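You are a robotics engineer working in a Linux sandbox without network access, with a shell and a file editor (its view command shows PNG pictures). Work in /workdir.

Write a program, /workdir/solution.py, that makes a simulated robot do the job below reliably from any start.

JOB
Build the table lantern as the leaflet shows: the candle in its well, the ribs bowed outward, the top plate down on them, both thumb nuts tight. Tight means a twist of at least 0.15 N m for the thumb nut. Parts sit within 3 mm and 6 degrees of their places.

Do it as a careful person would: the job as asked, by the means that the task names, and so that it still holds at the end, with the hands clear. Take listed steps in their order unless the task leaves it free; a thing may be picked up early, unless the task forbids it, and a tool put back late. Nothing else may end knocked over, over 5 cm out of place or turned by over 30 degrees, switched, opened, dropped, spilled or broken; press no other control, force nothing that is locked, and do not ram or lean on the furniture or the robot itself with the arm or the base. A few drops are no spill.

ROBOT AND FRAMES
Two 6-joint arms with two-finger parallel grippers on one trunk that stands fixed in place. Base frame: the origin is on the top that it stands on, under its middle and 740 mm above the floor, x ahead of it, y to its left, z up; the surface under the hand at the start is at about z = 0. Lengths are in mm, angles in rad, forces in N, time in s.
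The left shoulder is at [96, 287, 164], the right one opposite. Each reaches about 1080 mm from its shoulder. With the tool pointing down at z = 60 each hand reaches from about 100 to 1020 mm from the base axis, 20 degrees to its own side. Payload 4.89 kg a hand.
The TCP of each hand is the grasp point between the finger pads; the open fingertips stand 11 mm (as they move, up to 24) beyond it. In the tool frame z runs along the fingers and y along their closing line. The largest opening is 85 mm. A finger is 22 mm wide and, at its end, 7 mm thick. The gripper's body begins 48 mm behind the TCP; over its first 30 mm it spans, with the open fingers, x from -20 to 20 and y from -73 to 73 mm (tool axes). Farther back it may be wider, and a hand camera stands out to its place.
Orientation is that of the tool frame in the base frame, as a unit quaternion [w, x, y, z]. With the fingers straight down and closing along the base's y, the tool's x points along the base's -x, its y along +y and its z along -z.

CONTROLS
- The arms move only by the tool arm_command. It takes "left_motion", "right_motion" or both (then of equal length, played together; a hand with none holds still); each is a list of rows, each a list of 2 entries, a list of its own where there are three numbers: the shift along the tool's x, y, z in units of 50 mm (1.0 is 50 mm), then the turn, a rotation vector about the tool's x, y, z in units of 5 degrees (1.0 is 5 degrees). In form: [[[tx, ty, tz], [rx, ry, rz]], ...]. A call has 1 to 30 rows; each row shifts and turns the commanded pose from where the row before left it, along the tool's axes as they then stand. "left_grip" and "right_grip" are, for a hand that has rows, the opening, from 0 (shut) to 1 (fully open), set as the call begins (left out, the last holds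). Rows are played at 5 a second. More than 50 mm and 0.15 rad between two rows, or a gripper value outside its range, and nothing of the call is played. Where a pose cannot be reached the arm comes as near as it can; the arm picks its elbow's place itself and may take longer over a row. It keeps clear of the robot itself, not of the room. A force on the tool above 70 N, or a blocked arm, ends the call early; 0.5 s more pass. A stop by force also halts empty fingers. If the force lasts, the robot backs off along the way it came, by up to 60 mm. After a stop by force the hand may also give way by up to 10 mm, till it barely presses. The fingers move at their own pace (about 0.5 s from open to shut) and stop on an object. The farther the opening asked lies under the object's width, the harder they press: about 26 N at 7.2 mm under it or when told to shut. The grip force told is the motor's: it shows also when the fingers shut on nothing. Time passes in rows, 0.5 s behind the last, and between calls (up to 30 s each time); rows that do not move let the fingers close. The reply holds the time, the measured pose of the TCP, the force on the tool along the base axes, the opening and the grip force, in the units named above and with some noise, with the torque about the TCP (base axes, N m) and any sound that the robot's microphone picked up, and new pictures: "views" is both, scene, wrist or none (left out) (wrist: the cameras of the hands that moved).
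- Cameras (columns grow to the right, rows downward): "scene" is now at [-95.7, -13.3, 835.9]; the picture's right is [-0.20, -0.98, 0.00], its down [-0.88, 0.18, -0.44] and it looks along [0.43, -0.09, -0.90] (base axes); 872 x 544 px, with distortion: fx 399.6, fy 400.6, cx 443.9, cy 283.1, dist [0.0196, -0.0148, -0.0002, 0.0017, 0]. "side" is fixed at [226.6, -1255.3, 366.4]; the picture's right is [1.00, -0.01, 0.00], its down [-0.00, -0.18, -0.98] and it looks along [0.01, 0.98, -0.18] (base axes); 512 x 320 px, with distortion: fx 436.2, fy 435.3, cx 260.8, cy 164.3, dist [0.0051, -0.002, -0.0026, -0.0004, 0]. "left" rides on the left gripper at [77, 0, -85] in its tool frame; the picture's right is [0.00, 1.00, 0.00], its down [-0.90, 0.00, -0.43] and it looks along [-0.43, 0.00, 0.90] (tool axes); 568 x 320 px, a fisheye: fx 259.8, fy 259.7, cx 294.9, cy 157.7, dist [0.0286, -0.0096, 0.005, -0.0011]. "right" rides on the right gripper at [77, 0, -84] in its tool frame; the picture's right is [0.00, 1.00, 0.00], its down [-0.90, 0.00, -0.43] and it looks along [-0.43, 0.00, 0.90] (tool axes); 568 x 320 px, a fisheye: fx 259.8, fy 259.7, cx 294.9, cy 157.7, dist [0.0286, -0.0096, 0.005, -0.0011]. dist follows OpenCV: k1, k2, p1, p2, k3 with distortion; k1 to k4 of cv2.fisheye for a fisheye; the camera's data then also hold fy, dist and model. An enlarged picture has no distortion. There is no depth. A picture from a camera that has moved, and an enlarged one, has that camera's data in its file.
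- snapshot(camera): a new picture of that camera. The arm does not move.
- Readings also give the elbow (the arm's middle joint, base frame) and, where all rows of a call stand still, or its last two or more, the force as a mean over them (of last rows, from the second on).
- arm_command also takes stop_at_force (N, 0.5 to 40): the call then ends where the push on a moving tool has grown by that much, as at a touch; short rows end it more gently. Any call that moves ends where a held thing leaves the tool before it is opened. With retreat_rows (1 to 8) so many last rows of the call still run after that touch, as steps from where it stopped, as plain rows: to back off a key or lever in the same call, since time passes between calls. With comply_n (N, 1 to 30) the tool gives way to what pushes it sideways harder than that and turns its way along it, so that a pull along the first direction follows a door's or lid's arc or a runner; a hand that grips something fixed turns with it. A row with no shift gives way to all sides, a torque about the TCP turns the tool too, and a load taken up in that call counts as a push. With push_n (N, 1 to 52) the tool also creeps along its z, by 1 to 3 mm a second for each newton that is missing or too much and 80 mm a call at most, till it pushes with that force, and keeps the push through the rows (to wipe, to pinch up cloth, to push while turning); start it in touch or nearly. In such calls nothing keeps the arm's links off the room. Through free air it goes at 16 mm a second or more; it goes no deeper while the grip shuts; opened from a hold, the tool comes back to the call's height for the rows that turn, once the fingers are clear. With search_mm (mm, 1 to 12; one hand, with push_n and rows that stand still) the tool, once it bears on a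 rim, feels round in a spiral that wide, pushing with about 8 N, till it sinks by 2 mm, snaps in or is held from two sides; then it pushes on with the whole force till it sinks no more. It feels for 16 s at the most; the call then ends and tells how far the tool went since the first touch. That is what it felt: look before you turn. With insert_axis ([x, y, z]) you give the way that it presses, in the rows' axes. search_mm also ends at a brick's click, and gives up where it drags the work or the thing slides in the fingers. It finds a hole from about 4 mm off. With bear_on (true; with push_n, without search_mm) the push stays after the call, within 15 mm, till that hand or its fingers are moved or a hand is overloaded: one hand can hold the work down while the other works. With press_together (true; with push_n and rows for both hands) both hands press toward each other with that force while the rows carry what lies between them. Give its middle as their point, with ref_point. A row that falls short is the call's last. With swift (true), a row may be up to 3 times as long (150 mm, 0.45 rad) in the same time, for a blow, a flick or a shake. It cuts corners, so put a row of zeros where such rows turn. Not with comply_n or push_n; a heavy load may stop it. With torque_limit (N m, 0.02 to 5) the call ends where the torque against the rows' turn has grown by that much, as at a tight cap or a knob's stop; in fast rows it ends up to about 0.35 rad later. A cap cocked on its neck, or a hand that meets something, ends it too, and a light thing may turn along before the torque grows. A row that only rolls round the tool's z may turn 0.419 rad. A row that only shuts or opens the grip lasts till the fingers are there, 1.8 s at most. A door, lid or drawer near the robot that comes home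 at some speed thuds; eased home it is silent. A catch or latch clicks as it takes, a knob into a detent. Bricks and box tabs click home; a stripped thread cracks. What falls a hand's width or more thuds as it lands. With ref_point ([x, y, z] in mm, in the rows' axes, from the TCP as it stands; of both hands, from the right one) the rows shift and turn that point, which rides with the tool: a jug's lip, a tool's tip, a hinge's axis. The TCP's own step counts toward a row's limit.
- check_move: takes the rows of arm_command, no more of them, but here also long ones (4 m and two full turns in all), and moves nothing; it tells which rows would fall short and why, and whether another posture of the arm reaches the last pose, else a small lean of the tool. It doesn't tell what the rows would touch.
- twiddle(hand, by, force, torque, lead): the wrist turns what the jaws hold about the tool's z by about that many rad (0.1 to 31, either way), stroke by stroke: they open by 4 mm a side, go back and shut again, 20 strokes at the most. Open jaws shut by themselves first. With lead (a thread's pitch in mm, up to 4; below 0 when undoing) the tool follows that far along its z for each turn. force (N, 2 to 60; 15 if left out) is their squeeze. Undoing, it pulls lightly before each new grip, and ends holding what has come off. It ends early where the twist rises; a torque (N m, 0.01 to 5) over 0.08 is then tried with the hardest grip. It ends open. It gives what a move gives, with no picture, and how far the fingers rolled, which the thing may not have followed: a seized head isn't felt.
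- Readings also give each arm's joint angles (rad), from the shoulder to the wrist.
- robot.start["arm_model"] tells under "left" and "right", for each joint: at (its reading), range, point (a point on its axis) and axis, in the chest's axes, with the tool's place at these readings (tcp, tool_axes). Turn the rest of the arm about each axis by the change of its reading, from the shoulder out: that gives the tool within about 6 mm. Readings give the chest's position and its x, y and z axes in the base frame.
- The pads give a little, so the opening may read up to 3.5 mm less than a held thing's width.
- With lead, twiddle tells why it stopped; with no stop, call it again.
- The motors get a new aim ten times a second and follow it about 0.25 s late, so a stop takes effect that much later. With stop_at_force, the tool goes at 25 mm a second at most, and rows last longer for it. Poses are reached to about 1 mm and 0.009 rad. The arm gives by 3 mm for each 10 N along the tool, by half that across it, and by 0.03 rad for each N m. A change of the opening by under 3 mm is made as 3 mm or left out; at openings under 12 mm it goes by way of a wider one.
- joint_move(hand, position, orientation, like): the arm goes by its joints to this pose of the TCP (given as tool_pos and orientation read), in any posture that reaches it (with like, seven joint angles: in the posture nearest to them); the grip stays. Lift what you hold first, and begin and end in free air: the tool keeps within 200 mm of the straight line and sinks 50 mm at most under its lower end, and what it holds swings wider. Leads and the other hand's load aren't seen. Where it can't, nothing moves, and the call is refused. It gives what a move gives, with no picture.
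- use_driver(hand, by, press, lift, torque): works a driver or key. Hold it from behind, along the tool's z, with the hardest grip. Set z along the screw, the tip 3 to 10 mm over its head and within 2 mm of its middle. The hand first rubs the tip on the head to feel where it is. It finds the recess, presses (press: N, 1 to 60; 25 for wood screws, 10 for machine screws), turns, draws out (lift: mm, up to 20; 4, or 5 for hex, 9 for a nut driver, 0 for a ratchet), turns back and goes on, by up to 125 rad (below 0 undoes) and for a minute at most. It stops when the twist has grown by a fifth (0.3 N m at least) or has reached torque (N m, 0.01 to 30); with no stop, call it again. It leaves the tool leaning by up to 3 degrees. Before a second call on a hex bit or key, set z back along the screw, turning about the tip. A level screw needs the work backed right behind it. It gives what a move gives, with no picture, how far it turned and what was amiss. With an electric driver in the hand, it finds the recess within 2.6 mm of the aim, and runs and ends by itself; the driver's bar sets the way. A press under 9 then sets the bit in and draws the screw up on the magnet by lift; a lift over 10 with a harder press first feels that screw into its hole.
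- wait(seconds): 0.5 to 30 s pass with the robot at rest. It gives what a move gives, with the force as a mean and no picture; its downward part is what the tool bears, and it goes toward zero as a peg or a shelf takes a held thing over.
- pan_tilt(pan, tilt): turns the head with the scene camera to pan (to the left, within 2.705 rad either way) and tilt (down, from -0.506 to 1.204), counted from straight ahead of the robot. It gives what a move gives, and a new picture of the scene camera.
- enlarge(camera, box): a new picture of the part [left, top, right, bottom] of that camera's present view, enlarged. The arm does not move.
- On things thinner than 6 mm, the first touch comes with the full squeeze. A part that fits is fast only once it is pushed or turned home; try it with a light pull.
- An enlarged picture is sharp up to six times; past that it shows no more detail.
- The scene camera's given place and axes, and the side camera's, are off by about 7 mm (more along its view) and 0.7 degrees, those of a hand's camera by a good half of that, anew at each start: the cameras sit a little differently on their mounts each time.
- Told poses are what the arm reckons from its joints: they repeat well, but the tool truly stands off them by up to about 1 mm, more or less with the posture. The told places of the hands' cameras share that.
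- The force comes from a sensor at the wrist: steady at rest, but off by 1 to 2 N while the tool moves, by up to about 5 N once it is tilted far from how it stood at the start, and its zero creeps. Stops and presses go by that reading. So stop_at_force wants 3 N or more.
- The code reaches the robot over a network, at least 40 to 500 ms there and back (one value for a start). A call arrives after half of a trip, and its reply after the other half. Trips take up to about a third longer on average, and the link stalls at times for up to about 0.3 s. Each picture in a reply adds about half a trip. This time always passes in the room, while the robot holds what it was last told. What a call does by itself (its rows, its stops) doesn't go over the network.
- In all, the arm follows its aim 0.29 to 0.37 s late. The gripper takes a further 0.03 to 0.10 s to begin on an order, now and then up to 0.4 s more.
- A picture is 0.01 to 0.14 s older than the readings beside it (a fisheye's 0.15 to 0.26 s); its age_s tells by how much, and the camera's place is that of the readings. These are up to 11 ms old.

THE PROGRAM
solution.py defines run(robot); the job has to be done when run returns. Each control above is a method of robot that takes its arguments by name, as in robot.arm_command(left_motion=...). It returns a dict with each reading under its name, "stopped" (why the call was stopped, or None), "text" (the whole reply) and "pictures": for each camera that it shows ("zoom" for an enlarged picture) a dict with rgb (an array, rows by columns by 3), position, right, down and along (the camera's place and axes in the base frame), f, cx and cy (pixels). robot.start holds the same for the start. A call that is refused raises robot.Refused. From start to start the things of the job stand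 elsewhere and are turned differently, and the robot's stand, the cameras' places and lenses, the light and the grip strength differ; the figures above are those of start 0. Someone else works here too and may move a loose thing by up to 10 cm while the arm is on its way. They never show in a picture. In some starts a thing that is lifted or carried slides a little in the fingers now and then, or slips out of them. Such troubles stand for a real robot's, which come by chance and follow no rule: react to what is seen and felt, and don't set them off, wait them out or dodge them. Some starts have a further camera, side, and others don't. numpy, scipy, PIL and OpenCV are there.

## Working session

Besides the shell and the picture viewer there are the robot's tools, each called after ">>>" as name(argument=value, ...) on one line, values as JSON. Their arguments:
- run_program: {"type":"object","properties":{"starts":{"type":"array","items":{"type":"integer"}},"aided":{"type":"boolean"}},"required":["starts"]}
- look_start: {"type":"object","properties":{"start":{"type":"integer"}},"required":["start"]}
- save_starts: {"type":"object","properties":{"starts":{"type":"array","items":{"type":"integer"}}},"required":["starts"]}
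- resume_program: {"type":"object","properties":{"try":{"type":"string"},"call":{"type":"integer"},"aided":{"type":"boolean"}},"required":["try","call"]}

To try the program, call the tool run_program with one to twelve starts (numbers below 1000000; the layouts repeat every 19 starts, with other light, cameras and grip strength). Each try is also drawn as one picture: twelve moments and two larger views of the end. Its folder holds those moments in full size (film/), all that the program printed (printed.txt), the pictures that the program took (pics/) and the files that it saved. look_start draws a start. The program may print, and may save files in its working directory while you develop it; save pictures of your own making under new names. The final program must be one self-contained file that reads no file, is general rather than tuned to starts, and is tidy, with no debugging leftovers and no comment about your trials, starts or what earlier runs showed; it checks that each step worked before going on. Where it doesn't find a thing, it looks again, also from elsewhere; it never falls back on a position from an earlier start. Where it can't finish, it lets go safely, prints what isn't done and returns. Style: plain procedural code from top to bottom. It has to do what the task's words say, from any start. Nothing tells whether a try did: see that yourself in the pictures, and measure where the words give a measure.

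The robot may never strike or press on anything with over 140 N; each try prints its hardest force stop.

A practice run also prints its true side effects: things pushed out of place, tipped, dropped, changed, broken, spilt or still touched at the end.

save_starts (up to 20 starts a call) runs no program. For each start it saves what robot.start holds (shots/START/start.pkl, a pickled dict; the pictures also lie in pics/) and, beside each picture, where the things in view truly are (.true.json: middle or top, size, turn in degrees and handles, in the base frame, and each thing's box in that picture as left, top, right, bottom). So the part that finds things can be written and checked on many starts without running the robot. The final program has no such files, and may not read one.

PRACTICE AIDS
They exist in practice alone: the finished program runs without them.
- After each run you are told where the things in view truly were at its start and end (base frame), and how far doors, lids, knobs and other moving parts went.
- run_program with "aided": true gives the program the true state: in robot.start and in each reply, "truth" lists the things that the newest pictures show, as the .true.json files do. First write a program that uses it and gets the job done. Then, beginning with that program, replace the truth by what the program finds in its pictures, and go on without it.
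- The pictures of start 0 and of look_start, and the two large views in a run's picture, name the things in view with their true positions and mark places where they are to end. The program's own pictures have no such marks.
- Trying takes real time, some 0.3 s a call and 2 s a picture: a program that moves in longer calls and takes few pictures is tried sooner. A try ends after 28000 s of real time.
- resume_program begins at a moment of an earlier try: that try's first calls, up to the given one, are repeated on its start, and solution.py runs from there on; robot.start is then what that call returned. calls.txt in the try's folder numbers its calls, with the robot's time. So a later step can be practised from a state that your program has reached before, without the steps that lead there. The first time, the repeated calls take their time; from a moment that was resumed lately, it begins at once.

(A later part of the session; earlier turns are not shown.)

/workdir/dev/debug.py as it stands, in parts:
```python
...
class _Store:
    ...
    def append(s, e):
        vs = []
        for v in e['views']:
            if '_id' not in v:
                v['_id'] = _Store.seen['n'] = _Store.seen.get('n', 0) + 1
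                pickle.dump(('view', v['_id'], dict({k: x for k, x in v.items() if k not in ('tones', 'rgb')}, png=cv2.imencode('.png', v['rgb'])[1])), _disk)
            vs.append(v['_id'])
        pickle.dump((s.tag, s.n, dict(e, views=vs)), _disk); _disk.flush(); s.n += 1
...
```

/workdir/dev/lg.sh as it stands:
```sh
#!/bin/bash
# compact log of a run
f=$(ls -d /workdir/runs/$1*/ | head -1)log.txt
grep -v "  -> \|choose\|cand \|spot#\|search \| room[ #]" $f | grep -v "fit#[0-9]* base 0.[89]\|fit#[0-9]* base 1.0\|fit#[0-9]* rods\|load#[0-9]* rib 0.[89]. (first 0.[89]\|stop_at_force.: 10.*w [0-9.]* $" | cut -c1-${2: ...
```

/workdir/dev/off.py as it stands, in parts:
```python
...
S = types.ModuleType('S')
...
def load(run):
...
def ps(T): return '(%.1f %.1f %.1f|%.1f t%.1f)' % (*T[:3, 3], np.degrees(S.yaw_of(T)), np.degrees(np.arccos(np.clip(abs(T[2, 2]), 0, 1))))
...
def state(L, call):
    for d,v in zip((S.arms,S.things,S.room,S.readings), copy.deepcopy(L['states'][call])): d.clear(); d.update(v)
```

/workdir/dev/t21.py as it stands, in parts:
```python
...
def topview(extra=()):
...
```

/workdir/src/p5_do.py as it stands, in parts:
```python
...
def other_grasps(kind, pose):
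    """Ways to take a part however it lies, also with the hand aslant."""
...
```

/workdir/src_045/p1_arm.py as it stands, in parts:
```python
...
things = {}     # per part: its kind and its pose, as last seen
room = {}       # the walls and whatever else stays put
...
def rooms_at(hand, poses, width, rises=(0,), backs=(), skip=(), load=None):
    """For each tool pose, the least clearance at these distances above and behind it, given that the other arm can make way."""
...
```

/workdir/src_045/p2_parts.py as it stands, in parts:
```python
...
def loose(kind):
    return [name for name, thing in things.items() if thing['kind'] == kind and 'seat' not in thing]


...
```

>>> run_program(starts=[152,153,154,156,157,158,159,161,168,170,171,172], aided=true)

```text
start 152: the program ran to its end; ended at 2297 s after 996 calls; force stops 0; side effects: none; picture: runs/046_start152/film.png
truly, at the start (base frame, mm): lantern base middle [242.0, 20.0, 78.0], turned -153.0 degrees; electric candle middle [393.0, 296.0, 35.0], turned 33.0 degrees; lantern rib middle [270.0, 226.0, 75.0], turned 90.0 degrees; lantern rib middle [315.0, 226.0, 75.0], turned 90.0 degrees; lantern rib middle [360.0, 226.0, 75.0], turned 90.0 degrees; lantern rib middle [270.0, -127.0, 75.0], turned -90.0 degrees; lantern rib middle [315.0, -127.0, 75.0], turned -90.0 degrees; lantern rib middle [360.0, -127.0, 75.0], turned -90.0 degrees; top plate middle [242.0, -310.0, 24.0], turned 177.0 degrees; thumb nut middle [170.0, 161.0, 8.0], turned -126.0 degrees; thumb nut middle [184.0, 228.0, 8.0], turned -90.0 degrees; leaflet middle [543.0, -7.0, 133.0], turned -87.0 degrees
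truly, at the end (base frame, mm): lantern base middle [245.0, 20.0, 78.0], turned -155.0 degrees; electric candle middle [246.0, 20.0, 41.0], turned -30.0 degrees; lantern rib middle [300.0, 15.0, 75.0], turned -5.0 degrees; lantern rib middle [214.0, -25.0, 75.0], turned -125.0 degrees; lantern rib middle [268.0, -30.0, 75.0], turned -66.0 degrees; lantern rib middle [277.0, 65.0, 75.0], turned 55.0 degrees; lantern rib middle [222.0, 70.0, 75.0], turned 115.0 degrees; lantern rib middle [191.0, 25.0, 75.0], turned 175.0 degrees; top plate middle [245.0, 20.0, 162.0], turned -155.0 degrees; thumb nut middle [196.0, -2.0, 151.0], turned 130.0 degrees; thumb nut middle [294.0, 43.0, 151.0], turned -65.0 degrees; leaflet middle [543.0, -7.0, 133.0], turned -87.0 degrees
DROP candle way
dropped
the rib 2 has slipped out of the fingers
the rib 2 has slipped out of the fingers
DROP nut 2 way
dropped
DROP nut 2 way
dropped
The lantern is built.

start 153: the program ran to its end; ended at 1992 s after 875 calls; force stops 0; side effects: none; picture: runs/046_start153/film.png
truly, at the start (base frame, mm): lantern base middle [253.0, 64.0, 78.0], turned -133.0 degrees; electric candle middle [449.0, 237.0, 35.0], turned 85.0 degrees; lantern rib middle [320.0, 226.0, 75.0], turned 90.0 degrees; lantern rib middle [365.0, 226.0, 75.0], turned 90.0 degrees; lantern rib middle [410.0, 226.0, 75.0], turned 90.0 degrees; lantern rib middle [320.0, -127.0, 75.0], turned -90.0 degrees; lantern rib middle [365.0, -127.0, 75.0], turned -90.0 degrees; lantern rib middle [410.0, -127.0, 75.0], turned -90.0 degrees; top plate middle [262.0, -285.0, 24.0], turned 76.0 degrees; thumb nut middle [431.0, 361.0, 8.0], turned -83.0 degrees; thumb nut middle [202.0, 225.0, 8.0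], turned 94.0 degrees; leaflet middle [587.0, -25.0, 133.0], turned -79.0 degrees
truly, at the end (base frame, mm): lantern base middle [260.0, 65.0, 78.0], turned -137.0 degrees; electric candle middle [258.0, 65.0, 41.0], turned 23.0 degrees; lantern rib middle [222.0, 105.0, 75.0], turned 133.0 degrees; lantern rib middle [207.0, 52.0, 75.0], turned -167.0 degrees; lantern rib middle [276.0, 117.0, 75.0], turned 73.0 degrees; lantern rib middle [297.0, 25.0, 75.0], turned -47.0 degrees; lantern rib middle [244.0, 13.0, 75.0], turned -107.0 degrees; lantern rib middle [313.0, 77.0, 75.0], turned 14.0 degrees; top plate middle [260.0, 65.0, 162.0], turned 43.0 degrees; thumb nut middle [299.0, 101.0, 151.0], turned -47.0 degrees; thumb nut middle [220.0, 28.0, 151.0], turned -133.0 degrees; leaflet middle [587.0, -25.0, 133.0], turned -79.0 degrees
DROP candle way
dropped
the candle has slipped out of the fingers
DROP nut 1 way
dropped
the nut 1 is not where it was
no room to take the nut 1
DROP nut 2 over
dropped
cannot find the nut 2
cannot find the nut 2
the nut 2 is not where it was
The lantern is built.

start 154: the program ran to its end; ended at 1457 s after 728 calls; force stops 0; side effects: none; picture: runs/046_start154/film.png
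truly, at the start (base frame, mm): lantern base middle [265.0, 156.0, 78.0], turned -17.0 degrees; electric candle middle [462.0, 222.0, 35.0], turned 6.0 degrees; lantern rib middle [320.0, 327.0, 75.0], turned 90.0 degrees; lantern rib middle [365.0, 327.0, 75.0], turned 90.0 degrees; lantern rib middle [410.0, 327.0, 75.0], turned 90.0 degrees; lantern rib middle [320.0, -27.0, 75.0], turned -90.0 degrees; lantern rib middle [365.0, -27.0, 75.0], turned -90.0 degrees; lantern rib middle [410.0, -27.0, 75.0], turned -90.0 degrees; top plate middle [488.0, -180.0, 24.0], turned 10.0 degrees; thumb nut middle [490.0, 320.0, 8.0], turned 140.0 degrees; thumb nut middle [310.0, 469.0, 8.0], turned -127.0 degrees; axle cap middle [390.0, -370.0, 9.0], turned -90.0 degrees; green gear middle [405.0, -455.0, 10.0], turned 180.0 degrees; leaflet middle [629.0, -650.0, 133.0], turned -90.0 degrees; axle cap middle [330.0, -375.0, 9.0], turned -90.0 degrees; leaflet middle [624.0, 149.0, 133.0], turned -91.0 degrees
truly, at the end (base frame, mm): lantern base middle [272.0, 156.0, 78.0], turned -22.0 degrees; electric candle middle [271.0, 156.0, 41.0], turned -129.0 degrees; lantern rib middle [252.0, 105.0, 75.0], turned -112.0 degrees; lantern rib middle [239.0, 198.0, 75.0], turned 128.0 degrees; lantern rib middle [326.0, 163.0, 75.0], turned 8.0 degrees; lantern rib middle [306.0, 112.0, 75.0], turned -52.0 degrees; lantern rib middle [218.0, 148.0, 75.0], turned -172.0 degrees; lantern rib middle [293.0, 206.0, 75.0], turned 68.0 degrees; top plate middle [272.0, 155.0, 162.0], turned -22.0 degrees; thumb nut middle [322.0, 135.0, 151.0], turned 147.0 degrees; thumb nut middle [222.0, 176.0, 151.0], turned -108.0 degrees; leaflet middle [625.0, 149.0, 133.0], turned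 -91.0 degrees
DROP candle way
dropped
the candle has slipped out of the fingers
the rib 4 has slipped out of the fingers
the nut 2 has slipped out of the fingers
DROP nut 1 way
dropped
The lantern is built.

start 156: the program ran to its end; ended at 1736 s after 782 calls; force stops 0; side effects: none; picture: runs/046_start156/film.png
truly, at the start (base frame, mm): lantern base middle [162.0, 113.0, 78.0], turned -175.0 degrees; electric candle middle [162.0, 271.0, 35.0], turned -66.0 degrees; lantern rib middle [220.0, 327.0, 75.0], turned 90.0 degrees; lantern rib middle [265.0, 327.0, 75.0], turned 90.0 degrees; lantern rib middle [310.0, 327.0, 75.0], turned 90.0 degrees; lantern rib middle [220.0, -27.0, 75.0], turned -90.0 degrees; lantern rib middle [265.0, -27.0, 75.0], turned -90.0 degrees; lantern rib middle [310.0, -27.0, 75.0], turned -90.0 degrees; top plate middle [353.0, -237.0, 24.0], turned 137.0 degrees; thumb nut middle [234.0, 535.0, 8.0], turned -165.0 degrees; thumb nut middle [245.0, 249.0, 8.0], turned -176.0 degrees; axle cap middle [290.0, -370.0, 9.0], turned -90.0 degrees; green gear middle [305.0, -455.0, 10.0], turned 180.0 degrees; axle cap middle [230.0, -375.0, 9.0], turned -90.0 degrees; leaflet middle [529.0, -650.0, 133.0], turned -90.0 degrees; leaflet middle [521.0, 109.0, 133.0], turned -92.0 degrees
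truly, at the end (base frame, mm): lantern base middle [161.0, 113.0, 78.0], turned -175.0 degrees; electric candle middle [161.0, 112.0, 41.0], turned -92.0 degrees; lantern rib middle [156.0, 167.0, 75.0], turned 95.0 degrees; lantern rib middle [206.0, 144.0, 75.0], turned 36.0 degrees; lantern rib middle [112.0, 136.0, 75.0], turned 155.0 degrees; lantern rib middle [166.0, 58.0, 75.0], turned -85.0 degrees; lantern rib middle [117.0, 81.0, 75.0], turned -145.0 degrees; lantern rib middle [211.0, 90.0, 75.0], turned -25.0 degrees; top plate middle [161.0, 113.0, 162.0], turned -175.0 degrees; thumb nut middle [108.0, 108.0, 156.0], turned -25.0 degrees; thumb nut middle [125.0, 104.0, 28.0], turned 87.0 degrees; axle cap middle [290.0, -370.0, 9.0], turned -90.0 degrees; axle cap middle [230.0, -375.0, 9.0], turned -90.0 degrees; green gear middle [305.0, -455.0, 10.0], turned 180.0 degrees; leaflet middle [521.0, 109.0, 133.0], turned -92.0 degrees
DROP candle way
dropped
DROP nut 2 way
dropped
cannot find the nut 2
no room to take the nut 2
cannot find the nut 2
the nut 2 is not where it was
no room to take the nut 2
DROP nut 2 over
dropped
cannot find the nut 2
Not done: putting a nut in its place, screwing down nut 1, screwing down nut 2, tightening nut 1, tightening nut 2

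start 157: the program ran to its end; ended at 2478 s after 926 calls; force stops 0; side effects: none; picture: runs/046_start157/film.png
truly, at the start (base frame, mm): lantern base middle [343.0, 22.0, 78.0], turned 152.0 degrees; electric candle middle [390.0, 298.0, 35.0], turned 110.0 degrees; lantern rib middle [270.0, 227.0, 75.0], turned 90.0 degrees; lantern rib middle [315.0, 227.0, 75.0], turned 90.0 degrees; lantern rib middle [360.0, 227.0, 75.0], turned 90.0 degrees; lantern rib middle [270.0, -127.0, 75.0], turned -90.0 degrees; lantern rib middle [315.0, -127.0, 75.0], turned -90.0 degrees; lantern rib middle [360.0, -127.0, 75.0], turned -90.0 degrees; top plate middle [374.0, -328.0, 24.0], turned -134.0 degrees; thumb nut middle [319.0, 170.0, 8.0], turned -82.0 degrees; thumb nut middle [347.0, 439.0, 8.0], turned -5.0 degrees; leaflet middle [579.0, 50.0, 133.0], turned -90.0 degrees
truly, at the end (base frame, mm): lantern base middle [343.0, 23.0, 78.0], turned 152.0 degrees; electric candle middle [343.0, 23.0, 41.0], turned -144.0 degrees; lantern rib middle [314.0, 69.0, 75.0], turned 122.0 degrees; lantern rib middle [368.0, 71.0, 75.0], turned 63.0 degrees; lantern rib middle [397.0, 24.0, 75.0], turned 2.0 degrees; lantern rib middle [317.0, -25.0, 75.0], turned -118.0 degrees; lantern rib middle [288.0, 21.0, 75.0], turned -178.0 degrees; lantern rib middle [371.0, -23.0, 75.0], turned -58.0 degrees; top plate middle [343.0, 22.0, 162.0], turned -28.0 degrees; thumb nut middle [319.0, 170.0, 8.0], turned -82.0 degrees; axle cap middle [340.0, -470.0, 9.0], turned -90.0 degrees; axle cap middle [280.0, -475.0, 9.0], turned -90.0 degrees; yellow gear middle [265.0, -930.0, 10.0], turned 40.0 degrees; leaflet middle [579.0, 50.0,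 133.0], turned -90.0 degrees; green gear middle [355.0, -555.0, 10.0], turned 180.0 degrees; red gear middle [360.0, -945.0, 17.0], turned -30.0 degrees
DROP candle way
dropped
DROP nut 1 way
dropped
cannot find the nut 1
cannot find the nut 1
cannot find the nut 1
cannot find the nut 1
cannot find the nut 1
cannot find the nut 1
cannot find the nut 1
cannot find the nut 1
cannot find the nut 1
cannot find the nut 1
cannot find the nut 1
cannot find the nut 1
cannot find the nut 1
cannot find the nut 1
cannot find the nut 1
Not done: putting a nut in its place, putting a nut in its place, screwing down nut 1, screwing down nut 2, tightening nut 1, tightening nut 2

start 158: the program ran to its end; ended at 1476 s after 766 calls; force stops 0; side effects: none; picture: runs/046_start158/film.png
truly, at the start (base frame, mm): lantern base middle [312.0, 120.0, 78.0], turned 97.0 degrees; electric candle middle [260.0, 454.0, 35.0], turned -115.0 degrees; lantern rib middle [220.0, 327.0, 75.0], turned 90.0 degrees; lantern rib middle [265.0, 327.0, 75.0], turned 90.0 degrees; lantern rib middle [310.0, 327.0, 75.0], turned 90.0 degrees; lantern rib middle [220.0, -27.0, 75.0], turned -90.0 degrees; lantern rib middle [265.0, -27.0, 75.0], turned -90.0 degrees; lantern rib middle [310.0, -27.0, 75.0], turned -90.0 degrees; top plate middle [265.0, -173.0, 24.0], turned 103.0 degrees; thumb nut middle [331.0, 246.0, 8.0], turned -46.0 degrees; thumb nut middle [404.0, 446.0, 8.0], turned -11.0 degrees; axle cap middle [290.0, -370.0, 9.0], turned -90.0 degrees; green gear middle [305.0, -455.0, 10.0], turned 180.0 degrees; leaflet middle [513.0, 103.0, 133.0], turned -92.0 degrees; axle cap middle [230.0, -375.0, 9.0], turned -90.0 degrees; leaflet middle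 [529.0, -650.0, 133.0], turned -90.0 degrees
truly, at the end (base frame, mm): lantern base middle [315.0, 127.0, 78.0], turned 95.0 degrees; electric candle middle [315.0, 126.0, 41.0], turned -133.0 degrees; lantern rib middle [369.0, 131.0, 75.0], turned 5.0 degrees; lantern rib middle [346.0, 82.0, 75.0], turned -55.0 degrees; lantern rib middle [338.0, 176.0, 75.0], turned 65.0 degrees; lantern rib middle [260.0, 122.0, 75.0], turned -175.0 degrees; lantern rib middle [284.0, 171.0, 75.0], turned 125.0 degrees; lantern rib middle [291.0, 77.0, 75.0], turned -115.0 degrees; top plate middle [315.0, 126.0, 162.0], turned 95.0 degrees; thumb nut middle [319.0, 73.0, 151.0], turned 9.0 degrees; thumb nut middle [310.0, 180.0, 151.0], turned 25.0 degrees; leaflet middle [513.0, 103.0, 133.0], turned -92.0 degrees
DROP candle way
dropped
DROP nut 1 way
dropped
the nut 2 has slipped out of the fingers
DROP nut 2 over
dropped
no room to take the nut 2
no room to take the nut 2
The lantern is built.

start 159: the program ran to its end; ended at 1476 s after 743 calls; force stops 0; side effects: none; picture: runs/046_start159/film.png
truly, at the start (base frame, mm): lantern base middle [272.0, 78.0, 78.0], turned -34.0 degrees; electric candle middle [563.0, 390.0, 35.0], turned -177.0 degrees; lantern rib middle [320.0, 226.0, 75.0], turned 90.0 degrees; lantern rib middle [365.0, 226.0, 75.0], turned 90.0 degrees; lantern rib middle [410.0, 226.0, 75.0], turned 90.0 degrees; lantern rib middle [320.0, -127.0, 75.0], turned -90.0 degrees; lantern rib middle [365.0, -127.0, 75.0], turned -90.0 degrees; lantern rib middle [410.0, -127.0, 75.0], turned -90.0 degrees; top plate middle [464.0, -337.0, 24.0], turned -52.0 degrees; thumb nut middle [358.0, 322.0, 8.0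], turned 111.0 degrees; thumb nut middle [420.0, 328.0, 8.0], turned 50.0 degrees; leaflet middle [605.0, 56.0, 133.0], turned -87.0 degrees; axle cap middle [390.0, -470.0, 9.0], turned -90.0 degrees
truly, at the end (base frame, mm): lantern base middle [274.0, 80.0, 78.0], turned -34.0 degrees; electric candle middle [275.0, 80.0, 41.0], turned 128.0 degrees; lantern rib middle [305.0, 125.0, 75.0], turned 56.0 degrees; lantern rib middle [251.0, 129.0, 75.0], turned 115.0 degrees; lantern rib middle [329.0, 76.0, 75.0], turned -4.0 degrees; lantern rib middle [243.0, 35.0, 75.0], turned -124.0 degrees; lantern rib middle [220.0, 84.0, 75.0], turned 176.0 degrees; lantern rib middle [298.0, 31.0, 75.0], turned -64.0 degrees; top plate middle [274.0, 80.0, 162.0], turned -34.0 degrees; thumb nut middle [230.0, 111.0, 151.0], turned 147.0 degrees; thumb nut middle [319.0, 49.0, 151.0], turned -32.0 degrees; leaflet middle [605.0, 56.0, 133.0], turned -87.0 degrees
DROP candle way
dropped
DROP nut 2 way
dropped
DROP nut 2 way
dropped
no room to take the nut 2
The lantern is built.

start 161: the program ran to its end; ended at 2385 s after 1119 calls; force stops 0; side effects: none; picture: runs/046_start161/film.png
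truly, at the start (base frame, mm): lantern base middle [218.0, 33.0, 78.0], turned -132.0 degrees; electric candle middle [383.0, 308.0, 35.0], turned -84.0 degrees; lantern rib middle [220.0, 176.0, 75.0], turned 90.0 degrees; lantern rib middle [265.0, 176.0, 75.0], turned 90.0 degrees; lantern rib middle [310.0, 176.0, 75.0], turned 90.0 degrees; lantern rib middle [220.0, -177.0, 75.0], turned -90.0 degrees; lantern rib middle [265.0, -177.0, 75.0], turned -90.0 degrees; lantern rib middle [310.0, -177.0, 75.0], turned -90.0 degrees; top plate middle [415.0, -368.0, 24.0], turned -145.0 degrees; thumb nut middle [304.0, 306.0, 8.0], turned -115.0 degrees; thumb nut middle [102.0, 194.0, 8.0], turned -179.0 degrees; leaflet middle [482.0, -3.0, 133.0], turned -95.0 degrees
truly, at the end (base frame, mm): lantern base middle [218.0, 33.0, 78.0], turned -132.0 degrees; electric candle middle [219.0, 32.0, 41.0], turned -73.0 degrees; lantern rib middle [230.0, 86.0, 75.0], turned 78.0 degrees; lantern rib middle [167.0, 17.0, 75.0], turned -163.0 degrees; lantern rib middle [207.0, -20.0, 75.0], turned -102.0 degrees; lantern rib middle [178.0, 70.0, 75.0], turned 138.0 degrees; lantern rib middle [270.0, 50.0, 75.0], turned 18.0 degrees; lantern rib middle [259.0, -3.0, 75.0], turned -43.0 degrees; top plate middle [219.0, 33.0, 162.0], turned -132.0 degrees; thumb nut middle [141.0, 6.0, 13.0], turned -85.0 degrees; thumb nut middle [255.0, 73.0, 156.0], turned -132.0 degrees; leaflet middle [482.0, -3.0, 133.0], turned -95.0 degrees
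DROP candle way
dropped
the rib 3 is not where it was
the rib 3 is not where it was
the rib 3 is not where it was
the rib 3 is not where it was
the rib 3 is not where it was
the rib 3 is not where it was
the rib 3 is not where it was
the rib 3 is not where it was
the rib 3 does not go home
the rib 3 does not go home
the rib 3 does not go home
the rib 3 is not where it was
DROP nut 2 way
dropped
the left arm did not get there: None
DROP nut 1 over
dropped
neither hand can get at the nut 1
neither hand can get at the nut 1
neither hand can get at the nut 1
neither hand can get at the nut 1
neither hand can get at the nut 1
neither hand can get at the nut 1
neither hand can get at the nut 1
neither hand can get at the nut 1
neither hand can get at the nut 1
neither hand can get at the nut 1
neither hand can get at the nut 1
neither hand can get at the nut 1
neither hand can get at the nut 1
neither hand can get at the nut 1
neither hand can get at the nut 1
Not done: putting a nut in its place, screwing down nut 1, screwing down nut 2, tightening nut 1, tightening nut 2

start 168: the program ran to its end; ended at 2543 s after 1076 calls; force stops 0; side effects: none; picture: runs/046_start168/film.png
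truly, at the start (base frame, mm): lantern base middle [345.0, 123.0, 78.0], turned 119.0 degrees; electric candle middle [154.0, 214.0, 35.0], turned 117.0 degrees; lantern rib middle [270.0, 327.0, 75.0], turned 90.0 degrees; lantern rib middle [315.0, 327.0, 75.0], turned 90.0 degrees; lantern rib middle [360.0, 327.0, 75.0], turned 90.0 degrees; lantern rib middle [270.0, -27.0, 75.0], turned -90.0 degrees; lantern rib middle [315.0, -27.0, 75.0], turned -90.0 degrees; lantern rib middle [360.0, -27.0, 75.0], turned -90.0 degrees; top plate middle [337.0, -241.0, 24.0], turned 71.0 degrees; thumb nut middle [310.0, 399.0, 8.0], turned 136.0 degrees; thumb nut middle [364.0, 382.0, 8.0], turned -104.0 degrees; axle cap middle [340.0, -370.0, 9.0], turned -90.0 degrees; green gear middle [355.0, -455.0, 10.0], turned 180.0 degrees; axle cap middle [280.0, -375.0, 9.0], turned -90.0 degrees; blue gear middle [265.0, -460.0, 10.0], turned 110.0 degrees; leaflet middle [579.0, -650.0, 133.0], turned -90.0 degrees
truly, at the end (base frame, mm): lantern base middle [345.0, 122.0, 78.0], turned 119.0 degrees; electric candle middle [345.0, 122.0, 41.0], turned -37.0 degrees; lantern rib middle [344.0, 68.0, 75.0], turned -91.0 degrees; lantern rib middle [393.0, 149.0, 75.0], turned 29.0 degrees; lantern rib middle [299.0, 150.0, 75.0], turned 149.0 degrees; lantern rib middle [298.0, 96.0, 75.0], turned -151.0 degrees; lantern rib middle [392.0, 94.0, 75.0], turned -31.0 degrees; lantern rib middle [346.0, 177.0, 75.0], turned 89.0 degrees; top plate middle [345.0, 122.0, 162.0], turned 119.0 degrees; thumb nut middle [84.0, 181.0, 8.0], turned -130.0 degrees; thumb nut middle [319.0, 170.0, 156.0], turned -151.0 degrees; leaflet middle [589.0, 159.0, 133.0], turned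 -92.0 degrees
DROP candle way
dropped
the rib 2 has slipped out of the fingers
the rib 2 has slipped out of the fingers
the rib 2 has slipped out of the fingers
the rib 6 has slipped out of the fingers
the rib 6 has slipped out of the fingers
the rib 4 has slipped out of the fingers
the rib 4 is not where it was
the rib 4 is not where it was
the rib 4 is not where it was
the rib 4 is not where it was
the rib 4 is not where it was
the rib 4 is not where it was
no room to take the rib 4
DROP nut 1 way
dropped
DROP nut 1 way
dropped
no room to take the nut 1
the nut 1 has slipped out of the fingers
Not done: putting a nut in its place, screwing down nut 1, screwing down nut 2, tightening nut 1, tightening nut 2

start 170: the program ran to its end; ended at 1730 s after 789 calls; force stops 0; side effects: none; picture: runs/046_start170/film.png
truly, at the start (base frame, mm): lantern base middle [251.0, -22.0, 78.0], turned -131.0 degrees; electric candle middle [105.0, 166.0, 35.0], turned -116.0 degrees; lantern rib middle [270.0, 176.0, 75.0], turned 90.0 degrees; lantern rib middle [315.0, 176.0, 75.0], turned 90.0 degrees; lantern rib middle [360.0, 176.0, 75.0], turned 90.0 degrees; lantern rib middle [270.0, -177.0, 75.0], turned -90.0 degrees; lantern rib middle [315.0, -177.0, 75.0], turned -90.0 degrees; lantern rib middle [360.0, -177.0, 75.0], turned -90.0 degrees; top plate middle [249.0, -379.0, 24.0], turned -23.0 degrees; thumb nut middle [313.0, 249.0, 8.0], turned 160.0 degrees; thumb nut middle [533.0, 270.0, 8.0], turned 39.0 degrees; leaflet middle [542.0, -4.0, 133.0], turned -89.0 degrees
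truly, at the end (base frame, mm): lantern base middle [251.0, -21.0, 78.0], turned -131.0 degrees; electric candle middle [252.0, -21.0, 41.0], turned -116.0 degrees; lantern rib middle [210.0, 15.0, 75.0], turned 139.0 degrees; lantern rib middle [200.0, -39.0, 75.0], turned -161.0 degrees; lantern rib middle [262.0, 33.0, 75.0], turned 79.0 degrees; lantern rib middle [241.0, -74.0, 75.0], turned -100.0 degrees; lantern rib middle [293.0, -56.0, 75.0], turned -41.0 degrees; lantern rib middle [303.0, -3.0, 75.0], turned 19.0 degrees; top plate middle [251.0, -21.0, 162.0], turned 49.0 degrees; thumb nut middle [413.0, 101.0, 8.0], turned 47.0 degrees; thumb nut middle [286.0, 20.0, 156.0], turned 53.0 degrees; leaflet middle [544.0, -4.0, 133.0], turned -89.0 degrees
DROP candle way
dropped
DROP nut 2 way
dropped
no room to take the nut 1
Not done: putting a nut in its place, screwing down nut 1, screwing down nut 2, tightening nut 1, tightening nut 2

start 171: the program ran to its end; ended at 1273 s after 671 calls; force stops 0; side effects: none; picture: runs/046_start171/film.png
truly, at the start (base frame, mm): lantern base middle [242.0, 20.0, 78.0], turned -153.0 degrees; electric candle middle [393.0, 296.0, 35.0], turned 33.0 degrees; lantern rib middle [270.0, 226.0, 75.0], turned 90.0 degrees; lantern rib middle [315.0, 226.0, 75.0], turned 90.0 degrees; lantern rib middle [360.0, 226.0, 75.0], turned 90.0 degrees; lantern rib middle [270.0, -127.0, 75.0], turned -90.0 degrees; lantern rib middle [315.0, -127.0, 75.0], turned -90.0 degrees; lantern rib middle [360.0, -127.0, 75.0], turned -90.0 degrees; top plate middle [242.0, -310.0, 24.0], turned 177.0 degrees; thumb nut middle [170.0, 161.0, 8.0], turned -126.0 degrees; thumb nut middle [184.0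, 228.0, 8.0], turned -90.0 degrees; leaflet middle [543.0, -7.0, 133.0], turned -87.0 degrees
truly, at the end (base frame, mm): lantern base middle [254.0, 20.0, 78.0], turned -157.0 degrees; electric candle middle [254.0, 20.0, 41.0], turned -54.0 degrees; lantern rib middle [233.0, 70.0, 75.0], turned 113.0 degrees; lantern rib middle [287.0, 63.0, 75.0], turned 53.0 degrees; lantern rib middle [200.0, 27.0, 75.0], turned 173.0 degrees; lantern rib middle [275.0, -31.0, 75.0], turned -67.0 degrees; lantern rib middle [221.0, -24.0, 75.0], turned -127.0 degrees; lantern rib middle [308.0, 13.0, 75.0], turned -7.0 degrees; top plate middle [254.0, 20.0, 162.0], turned -157.0 degrees; thumb nut middle [304.0, 41.0, 151.0], turned 163.0 degrees; thumb nut middle [204.0, -1.0, 151.0], turned 87.0 degrees; leaflet middle [543.0, -7.0, 133.0], turned -87.0 degrees
DROP candle way
dropped
DROP nut 2 way
dropped
DROP nut 1 way
dropped
The lantern is built.

start 172: the program ran to its end; ended at 1425 s after 653 calls; force stops 0; side effects: none; picture: runs/046_start172/film.png
truly, at the start (base frame, mm): lantern base middle [253.0, 64.0, 78.0], turned -133.0 degrees; electric candle middle [449.0, 237.0, 35.0], turned 85.0 degrees; lantern rib middle [320.0, 227.0, 75.0], turned 90.0 degrees; lantern rib middle [365.0, 227.0, 75.0], turned 90.0 degrees; lantern rib middle [410.0, 227.0, 75.0], turned 90.0 degrees; lantern rib middle [320.0, -127.0, 75.0], turned -90.0 degrees; lantern rib middle [365.0, -127.0, 75.0], turned -90.0 degrees; lantern rib middle [410.0, -127.0, 75.0], turned -90.0 degrees; top plate middle [262.0, -285.0, 24.0], turned 76.0 degrees; thumb nut middle [431.0, 361.0, 8.0], turned -83.0 degrees; thumb nut middle [202.0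, 225.0, 8.0], turned 94.0 degrees; leaflet middle [587.0, -25.0, 133.0], turned -79.0 degrees
truly, at the end (base frame, mm): lantern base middle [250.0, 55.0, 78.0], turned -137.0 degrees; electric candle middle [251.0, 56.0, 41.0], turned 95.0 degrees; lantern rib middle [267.0, 108.0, 75.0], turned 73.0 degrees; lantern rib middle [197.0, 43.0, 75.0], turned -168.0 degrees; lantern rib middle [213.0, 96.0, 75.0], turned 133.0 degrees; lantern rib middle [288.0, 16.0, 75.0], turned -47.0 degrees; lantern rib middle [235.0, 3.0, 75.0], turned -107.0 degrees; lantern rib middle [304.0, 68.0, 75.0], turned 13.0 degrees; top plate middle [251.0, 55.0, 162.0], turned 43.0 degrees; thumb nut middle [290.0, 92.0, 151.0], turned 43.0 degrees; thumb nut middle [211.0, 19.0, 151.0], turned 137.0 degrees; leaflet middle [587.0, -25.0, 133.0], turned -79.0 degrees
DROP candle way
dropped
DROP nut 1 way
dropped
the left arm has no free way
the nut 1 is not where it was
DROP nut 2 way
dropped
The lantern is built.
```

```bash
cd /workdir; grep -h -A12 RECHECK runs/046*/log.txt | grep twiddle | sed 's/.*fingers rolled/rolled/' ; for r in 170 168; do echo == $r; dev/lg.sh 046_start$r 140 | sed -n '/DROP nut/,$p' | grep -v "look_over\|load#\|fit#\|let_go\|recover\|find_again" | head -48; done
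```

```text
rolled: 0.454|strokes: 2|stopped: the twist at the wrist rose to the torque asked for
rolled: 0.262|strokes: 2|stopped: the twist at the wrist rose to the torque asked for
rolled: 0.105|strokes: 2|stopped: the twist at the wrist rose to the torque asked for
rolled: 0.593|strokes: 2|stopped: the twist at the wrist rose to the torque asked for
rolled: 0.628|strokes: 2|stopped: the twist at the wrist rose to the torque asked for
rolled: 0.087|strokes: 2|stopped: the twist at the wrist rose to the torque asked for
rolled: 0.14|strokes: 2|stopped: the twist at the wrist rose to the torque asked for
== 170
 316  503  DROP nut 2 way (264.3 115.6 90.6|9.6 t0.0)
 318  506  TROUBLE dropped
 327  521   sift#10 3 0.68(426 126 11 t88)
 333  537   sift#11 3 1.20(427 127 10 t155)
 333  537   made out#106 nut 2 0.84 (427.4 126.6 15.0|-77.1 t0.0) axis [-0. -0. -1.]
 333  537 take  left nut 1 (0.0 0.0 26.0|135.0 t0.0)
 342  573 take  left nut 1 (0.0 0.0 26.0|45.0 t0.0)
 351  589 put  left (54.0 0.0 144.0|-30.0 t0.0)
 364  607  play left {'stop_at_force': 6} (286.7 20.8 175.2|64.2 t0.3) short [-0.41  0.33 12.88] F [-1.1, 0.0, 0.5] w 25.1 stopped in row 9 
 368  612 check_seat  left nut 1
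 370  612 draw_out  0 nut 2
 373  628  play left {'stop_at_force': 4} (412.7 134.5 38.2|150.4 t43.0) short [-0.38 -0.39 13.48] F [0.1, 2.6, -0.4] w 0.0 stopped in row 2
 375  634  play left {'stop_at_force': 12} (378.7 73.9 36.9|150.4 t43.0) short [1.   0.02 0.2 ] F [0.2, 2.8, -1.1] w 0.0 
 385  654    sift#12 3 0.83(425 126 9 t51)
 391  668    sift#13 3 1.19(428 124 9 t158)
 391  668    made out#124 nut 2 0.83 (428.6 124.7 15.0|13.1 t0.0) axis [-0.  0. -1.]
 391  668 draw_out  0 nut 2
 394  689  play left {'stop_at_force': 4} (414.1 133.4 38.1|150.3 t43.1) short [-0.22  0.41 13.38] F [0.1, 2.4, -1.2] w 0.0 stopped in row 2
 396  695  play left {'stop_at_force': 12} (379.1 72.5 36.8|150.3 t43.1) short [ 0.   -0.28  0.2 ] F [0.5, 2.8, -1.2] w 0.0 
 406  715    sift#14 3 0.82(425 122 9 t49)
 412  729    sift#15 3 1.19(429 121 9 t157)
 412  729    made out#125 nut 2 0.86 (429.2 122.9 15.0|14.6 t0.0) axis [ 0.  0. -1.]
 412  729 draw_out  0 nut 2
 415  749  play left {'stop_at_force': 4} (414.9 131.3 38.0|150.3 t43.0) short [-0.03  0.13 13.28] F [0.4, 2.0, -1.0] w 0.0 stopped in row 2
 417  755  play left {'stop_at_force': 12} (355.1 95.3 36.8|150.3 t43.0) short [ 0.82 -1.    0.3 ] F [0.9, 2.4, -1.4] w 0.0 
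 427  776    sift#16 3 0.76(427 121 9 t50)
 433  790    sift#17 3 1.19(429 123 9 t161)
 433  790    made out#126 nut 2 0.64 (428.9 122.5 15.0|44.7 t0.0) axis [-0.  0. -1.]
 433  790 draw_out  0 nut 2
 436  812  play left {'stop_at_force': 4} (414.6 130.1 38.0|150.1 t42.9) short [-0.04 -0.65 13.28] F [0.4, 2.4, -0.8] w 0.0 stopped in row 2
 438  818  play left {'stop_at_force': 12} (354.6 94.2 36.2|150.1 t42.9) short [ 0.62 -0.9  -0.3 ] F [1.0, 2.5, -1.2] w 0.0 
 448  840    sift#18 3 0.76(98 11 11 t82) 0.76(427 121 9 t49)
 455  858    sift#19 3 -0.49(126 35 12 t80)
 455  858    made out#127 nut 2 0.04 (89.5 5.2 11.4|149.6 t81.4) axis [0.46 0.87 0.15]
 461  876    sift#20 3 1.19(429 123 9 t160)
 461  876    made out#128 nut 2 0.81 (429.5 122.2 15.0|74.7 t0.0) axis [ 0.  0. -1.]
 461  876 draw_out  0 nut 2
 465  901  play left {'stop_at_force': 4} (416.4 130.8 38.8|150.3 t43.1) short [ 1.18  0.32 14.08] F [0.5, 2.9, -1.2] w 0.0 stopped in row 2
 467  906  play left {'stop_at_force': 12} (356.7 94.4 37.1|150.3 t43.1) short [ 0.92 -1.4  -0.2 ] F [1.0, 2.6, -2.1] w 0.0 
 478  930    sift#21 3 0.61(429 121 11 t86)
 485  944    sift#22 3 1.11(429 121 9 t162)
 485  944    made out#129 nut 2 0.81 (430.1 121.1 15.0|-136.2 t0.0) axis [-0.  0. -1.]
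 485  944 draw_out  0 nut 2
 489  967  play left {'stop_at_force': 4} (417.1 129.0 39.7|150.5 t43.2) short [ 1.27 -0.38 14.98] F [-0.1, 3.1, -1.6] w 0.0 stopped in row 
 491  973  play left {'stop_at_force': 12} (356.9 92.5 38.2|150.5 t43.2) short [ 0.42 -1.5   0.  ] F [0.9, 3.2, -1.8] w 0.0 
 508 1004    sift#23 3 0.61(429 119 11 t90)
 515 1019    sift#24 3 1.20(429 120 10 t154)
 515 1019    made out#130 nut 2 0.81 (430.4 120.4 15.0|44.4 t0.0) axis [ 0. -0. -1.]
== 168
 666 1501  DROP nut 1 way (302.2 270.3 171.5|16.6 t0.2)
 668 1503  TROUBLE dropped
 678 1523   sift#24 3 0.68(301 270 12 t126)
 684 1538   sift#25 3 1.17(303 270 11 t24)
 684 1538   made out#167 nut 1 0.83 (302.5 270.9 0.0|-105.4 t0.0) axis [ 0. -0.  1.]
 684 1538 take  right nut 2 (0.0 0.0 26.0|-105.0 t0.0)
 693 1560 put  right (54.0 0.0 144.0|-150.0 t0.0)
 703 1570  play right {'stop_at_force': 6} (319.0 169.9 175.8|-135.9 t0.3) short [-0.24  0.38 13.92] F [0.0, 0.0, 0.1] w 25.2 stopped in row
 707 1575 check_seat  right nut 2
 709 1575 take  right nut 1 (0.0 0.0 26.0|-165.0 t0.0)
 719 1594 put  right (-54.0 0.0 144.0|120.0 t0.0)
 720 1596  DROP nut 1 way (312.8 240.0 173.8|-105.3 t0.1)
 722 1598  TROUBLE dropped
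 732 1615   sift#26 3 0.72(482 244 11 t74)
 739 1631   sift#27 3 1.04(481 246 12 t124)
 739 1631   made out#186 nut 1 0.65 (475.3 244.6 17.7|-79.7 t42.7) axis [ 0.68  0.03 -0.73]
 739 1631 draw_out  0 nut 1
 743 1654  play right {'stop_at_force': 4} (472.3 259.0 44.1|120.1 t43.0) short [-0.18 -0.11 13.63] F [1.4, 0.0, 0.4] w 0.0 stopped in row 1
 745 1659  play right {'stop_at_force': 12} (401.8 258.6 43.1|120.1 t43.0) short [-0.5 -0.4  0.5] F [1.8, 0.3, 0.1] w 0.0 
 762 1697    sift#28 3 0.70(481 243 11 t66)
 769 1712    sift#29 3 1.04(483 244 8 t171)
 769 1712    made out#187 nut 1 0.85 (475.9 244.1 17.6|-162.4 t42.3) axis [ 0.67  0.   -0.74]
 769 1712 draw_out  0 nut 1
 772 1731  play right {'stop_at_force': 4} (469.6 250.9 44.4|-29.8 t31.5) short [-0.71  0.45 11.26] F [0.4, 1.2, 0.8] w 0.0 stopped in row 2
 774 1737  play right {'stop_at_force': 12} (399.3 251.4 43.2|-29.8 t31.5) short [-0.3  0.5  0.3] F [1.3, 0.6, -0.3] w 0.0 
 786 1763    sift#30 3 0.67(483 241 9 t56)
 793 1779    sift#31 3 1.07(480 242 12 t135)
 793 1779    made out#188 nut 1 0.71 (475.9 243.1 17.7|-55.1 t41.1) axis [ 0.66 -0.02 -0.75]
 793 1779 draw_out  0 nut 1
 797 1807  play right {'stop_at_force': 4} (469.1 248.9 43.5|150.5 t31.5) short [-1.13 -0.34 10.47] F [0.3, 0.3, -0.6] w 0.0 stopped in row 
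 799 1813  play right {'stop_at_force': 12} (398.2 249.5 43.3|150.3 t31.4) short [-0.9  0.6  1.3] F [1.4, 0.6, -0.3] w 0.0 
 812 1836    sift#32 3 0.61(484 241 10 t55)
 818 1849    sift#33 3 1.07(481 242 12 t129)
 818 1849    made out#189 nut 1 0.72 (478.2 242.8 17.6|159.8 t34.5) axis [ 0.57 -0.02 -0.82]
 818 1849 draw_out  0 nut 1
 822 1870  play right {'stop_at_force': 4} (470.4 249.0 42.5|-29.7 t31.4) short [-1.35  0.01 11.14] F [1.4, 0.3, 0.2] w 0.0 stopped in row 2
 824 1876  play right {'stop_at_force': 12} (400.1 249.6 41.9|-29.7 t31.4) short [-0.3  0.6  0.9] F [0.7, 0.1, -0.2] w 0.0 
 839 1913    sift#34 3 0.75(484 243 9 t163)
 847 1931    sift#35 3 1.07(481 243 12 t129)
 847 1931    made out#190 nut 1 0.75 (478.7 242.5 17.7|75.7 t32.9) axis [ 0.54 -0.02 -0.84]
 847 1931 draw_out  0 nut 1
 850 1948  play right {'stop_at_force': 4} (470.5 249.8 42.4|150.3 t31.5) short [-1.6   1.08 11.06] F [-0.8, 1.1, 0.5] w 0.0 stopped in row 
 852 1954  play right {'stop_at_force': 12} (400.2 250.0 42.0|150.3 t31.5) short [-0.3  0.2  1.1] F [0.5, 0.0, -0.8] w 0.0 
 868 1997    sift#36 3 0.69(487 243 7 t178)
 875 2013    sift#37 3 1.06(481 243 12 t127)
 875 2013    made out#191 nut 1 0.64 (479.1 242.8 19.7|9.1 t31.6) axis [ 0.52 -0.01 -0.85]
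 875 2013 draw_out  0 nut 1
 879 2037  play right {'stop_at_force': 4} (471.5 249.6 42.8|150.1 t31.4) short [-0.78  0.6   9.58] F [-0.3, 0.7, 0.8] w 0.0 stopped in row 
```

```bash
cd /workdir && cat > dev/t26.py <<'E'
import sys; sys.path.insert(0,'/workdir/dev')
from t21 import *
ims=[]
for run,c in (('046_start170',370),('046_start168',739),('046_start161',None)):
    L=load(run); c=c or list(L['states'])[-2]; state(L,c)
    name=S.loose('nut')[0]; T=S.things[name]['pose']; print(run,c,name,ps(T),T[:3,2],ps(S.things['base']['pose']))
    lf=S.room['fixed']['leaflet 0']; k=np.argmin(np.linalg.norm(lf[:,:3]-T[:3,3],axis=1)); print('leaf',lf[k], [ (t['name'],t['middle_mm'] if 'middle_mm' in t else t) for t in L['truth'][min(L['truth'])] if 'leaf' in t['name']][:1], lf[:352:16,:2].mean(0))
    G=np.array(S.other_grasps('nut',T))
    for h in S.HANDS:
        r=S.rooms_at(h,T@G,39,(0,),(),[name]); r2=S.rooms_at(h,T@G,39,(0,30,60),(20,45,60),[name])
        for i in np.argsort(-r)[:3]: print(h,ps(T@G[i]),r[i].round(1),r2[i].round(1))
    ims.append(topview([name])[150:,200:800])
cv2.imwrite('tmp/a.png',np.hstack(ims))
E
python3 dev/t26.py | cut -c1-400
```

```text
046_start170 370 nut 2 (427.4 126.6 15.0|-77.1 t0.0) [-0. -0. -1.] (251.3 -20.1 -0.2|49.1 t0.0)
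leaf [447.89 133.19   8.    14.  ] [('leaflet', {'name': 'leaflet', 'centre': [542.0, -4.0, 133.0], 'size': [420.0, 193.0, 265.0], 'yaw': -89.0, 'tilt': 0, 'foot_top_z': [0.0, 265.0]})] [457.96 -10.74]
left (417.8 127.0 25.9|-2.1 t45.8) -4.4 -4.4
left (417.8 127.0 25.9|177.9 t45.8) -5.3 -5.3
left (427.4 126.6 25.3|177.9 t0.0) -6.8 -6.8
right (427.4 126.6 25.3|177.9 t0.0) -6.8 -6.8
right (423.1 126.8 27.7|177.9 t22.9) -9.4 -9.4
right (423.1 126.8 27.7|-2.1 t22.9) -9.4 -9.4
046_start168 739 nut 1 (475.3 244.6 17.7|-79.7 t42.7) [ 0.68  0.03 -0.73] (344.7 122.4 -0.3|118.6 t0.0)
leaf [494.   250.57   8.    14.  ] [('leaflet', {'name': 'leaflet', 'centre': [579.0, -650.0, 133.0], 'size': [420.0, 193.0, 265.0], 'yaw': -90.0, 'tilt': 0, 'foot_top_z': [0.0, 265.0]})] [494. 164.]
left (478.1 243.6 33.2|-2.2 t23.1) -6.2 -6.2
left (478.1 243.6 33.2|177.8 t23.1) -6.2 -6.2
left (472.8 243.8 31.4|175.8 t45.9) -7.7 -7.7
right (480.2 250.5 29.9|-158.2 t16.8) -10.5 -10.5
right (478.1 243.6 33.2|-2.2 t23.1) -11.4 -11.4
right (478.1 243.6 33.2|177.8 t23.1) -11.4 -11.4
046_start161 1109 nut 1 (146.2 2.8 8.8|162.0 t68.7) [-0.79  0.5   0.36] (218.1 33.6 0.0|47.5 t0.0)
leaf [394.89 -22.58   8.    14.  ] [('leaflet', {'name': 'leaflet', 'centre': [482.0, -3.0, 133.0], 'size': [420.0, 193.0, 265.0], 'yaw': -95.0, 'tilt': 0, 'foot_top_z': [0.0, 265.0]})] [397.9    6.12]
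left (132.1 18.3 32.8|-6.2 t48.7) -9.5 -9.5
left (136.0 5.3 33.1|144.2 t9.0) -15.6 -15.6
left (136.0 5.3 33.1|-35.8 t9.0) -15.6 -15.6
right (136.5 6.0 28.0|-35.8 t9.0) -15.6 -15.6
right (136.5 6.0 28.0|144.2 t9.0) -15.6 -15.6
right (136.0 5.3 33.1|144.2 t9.0) -15.6 -15.6
```

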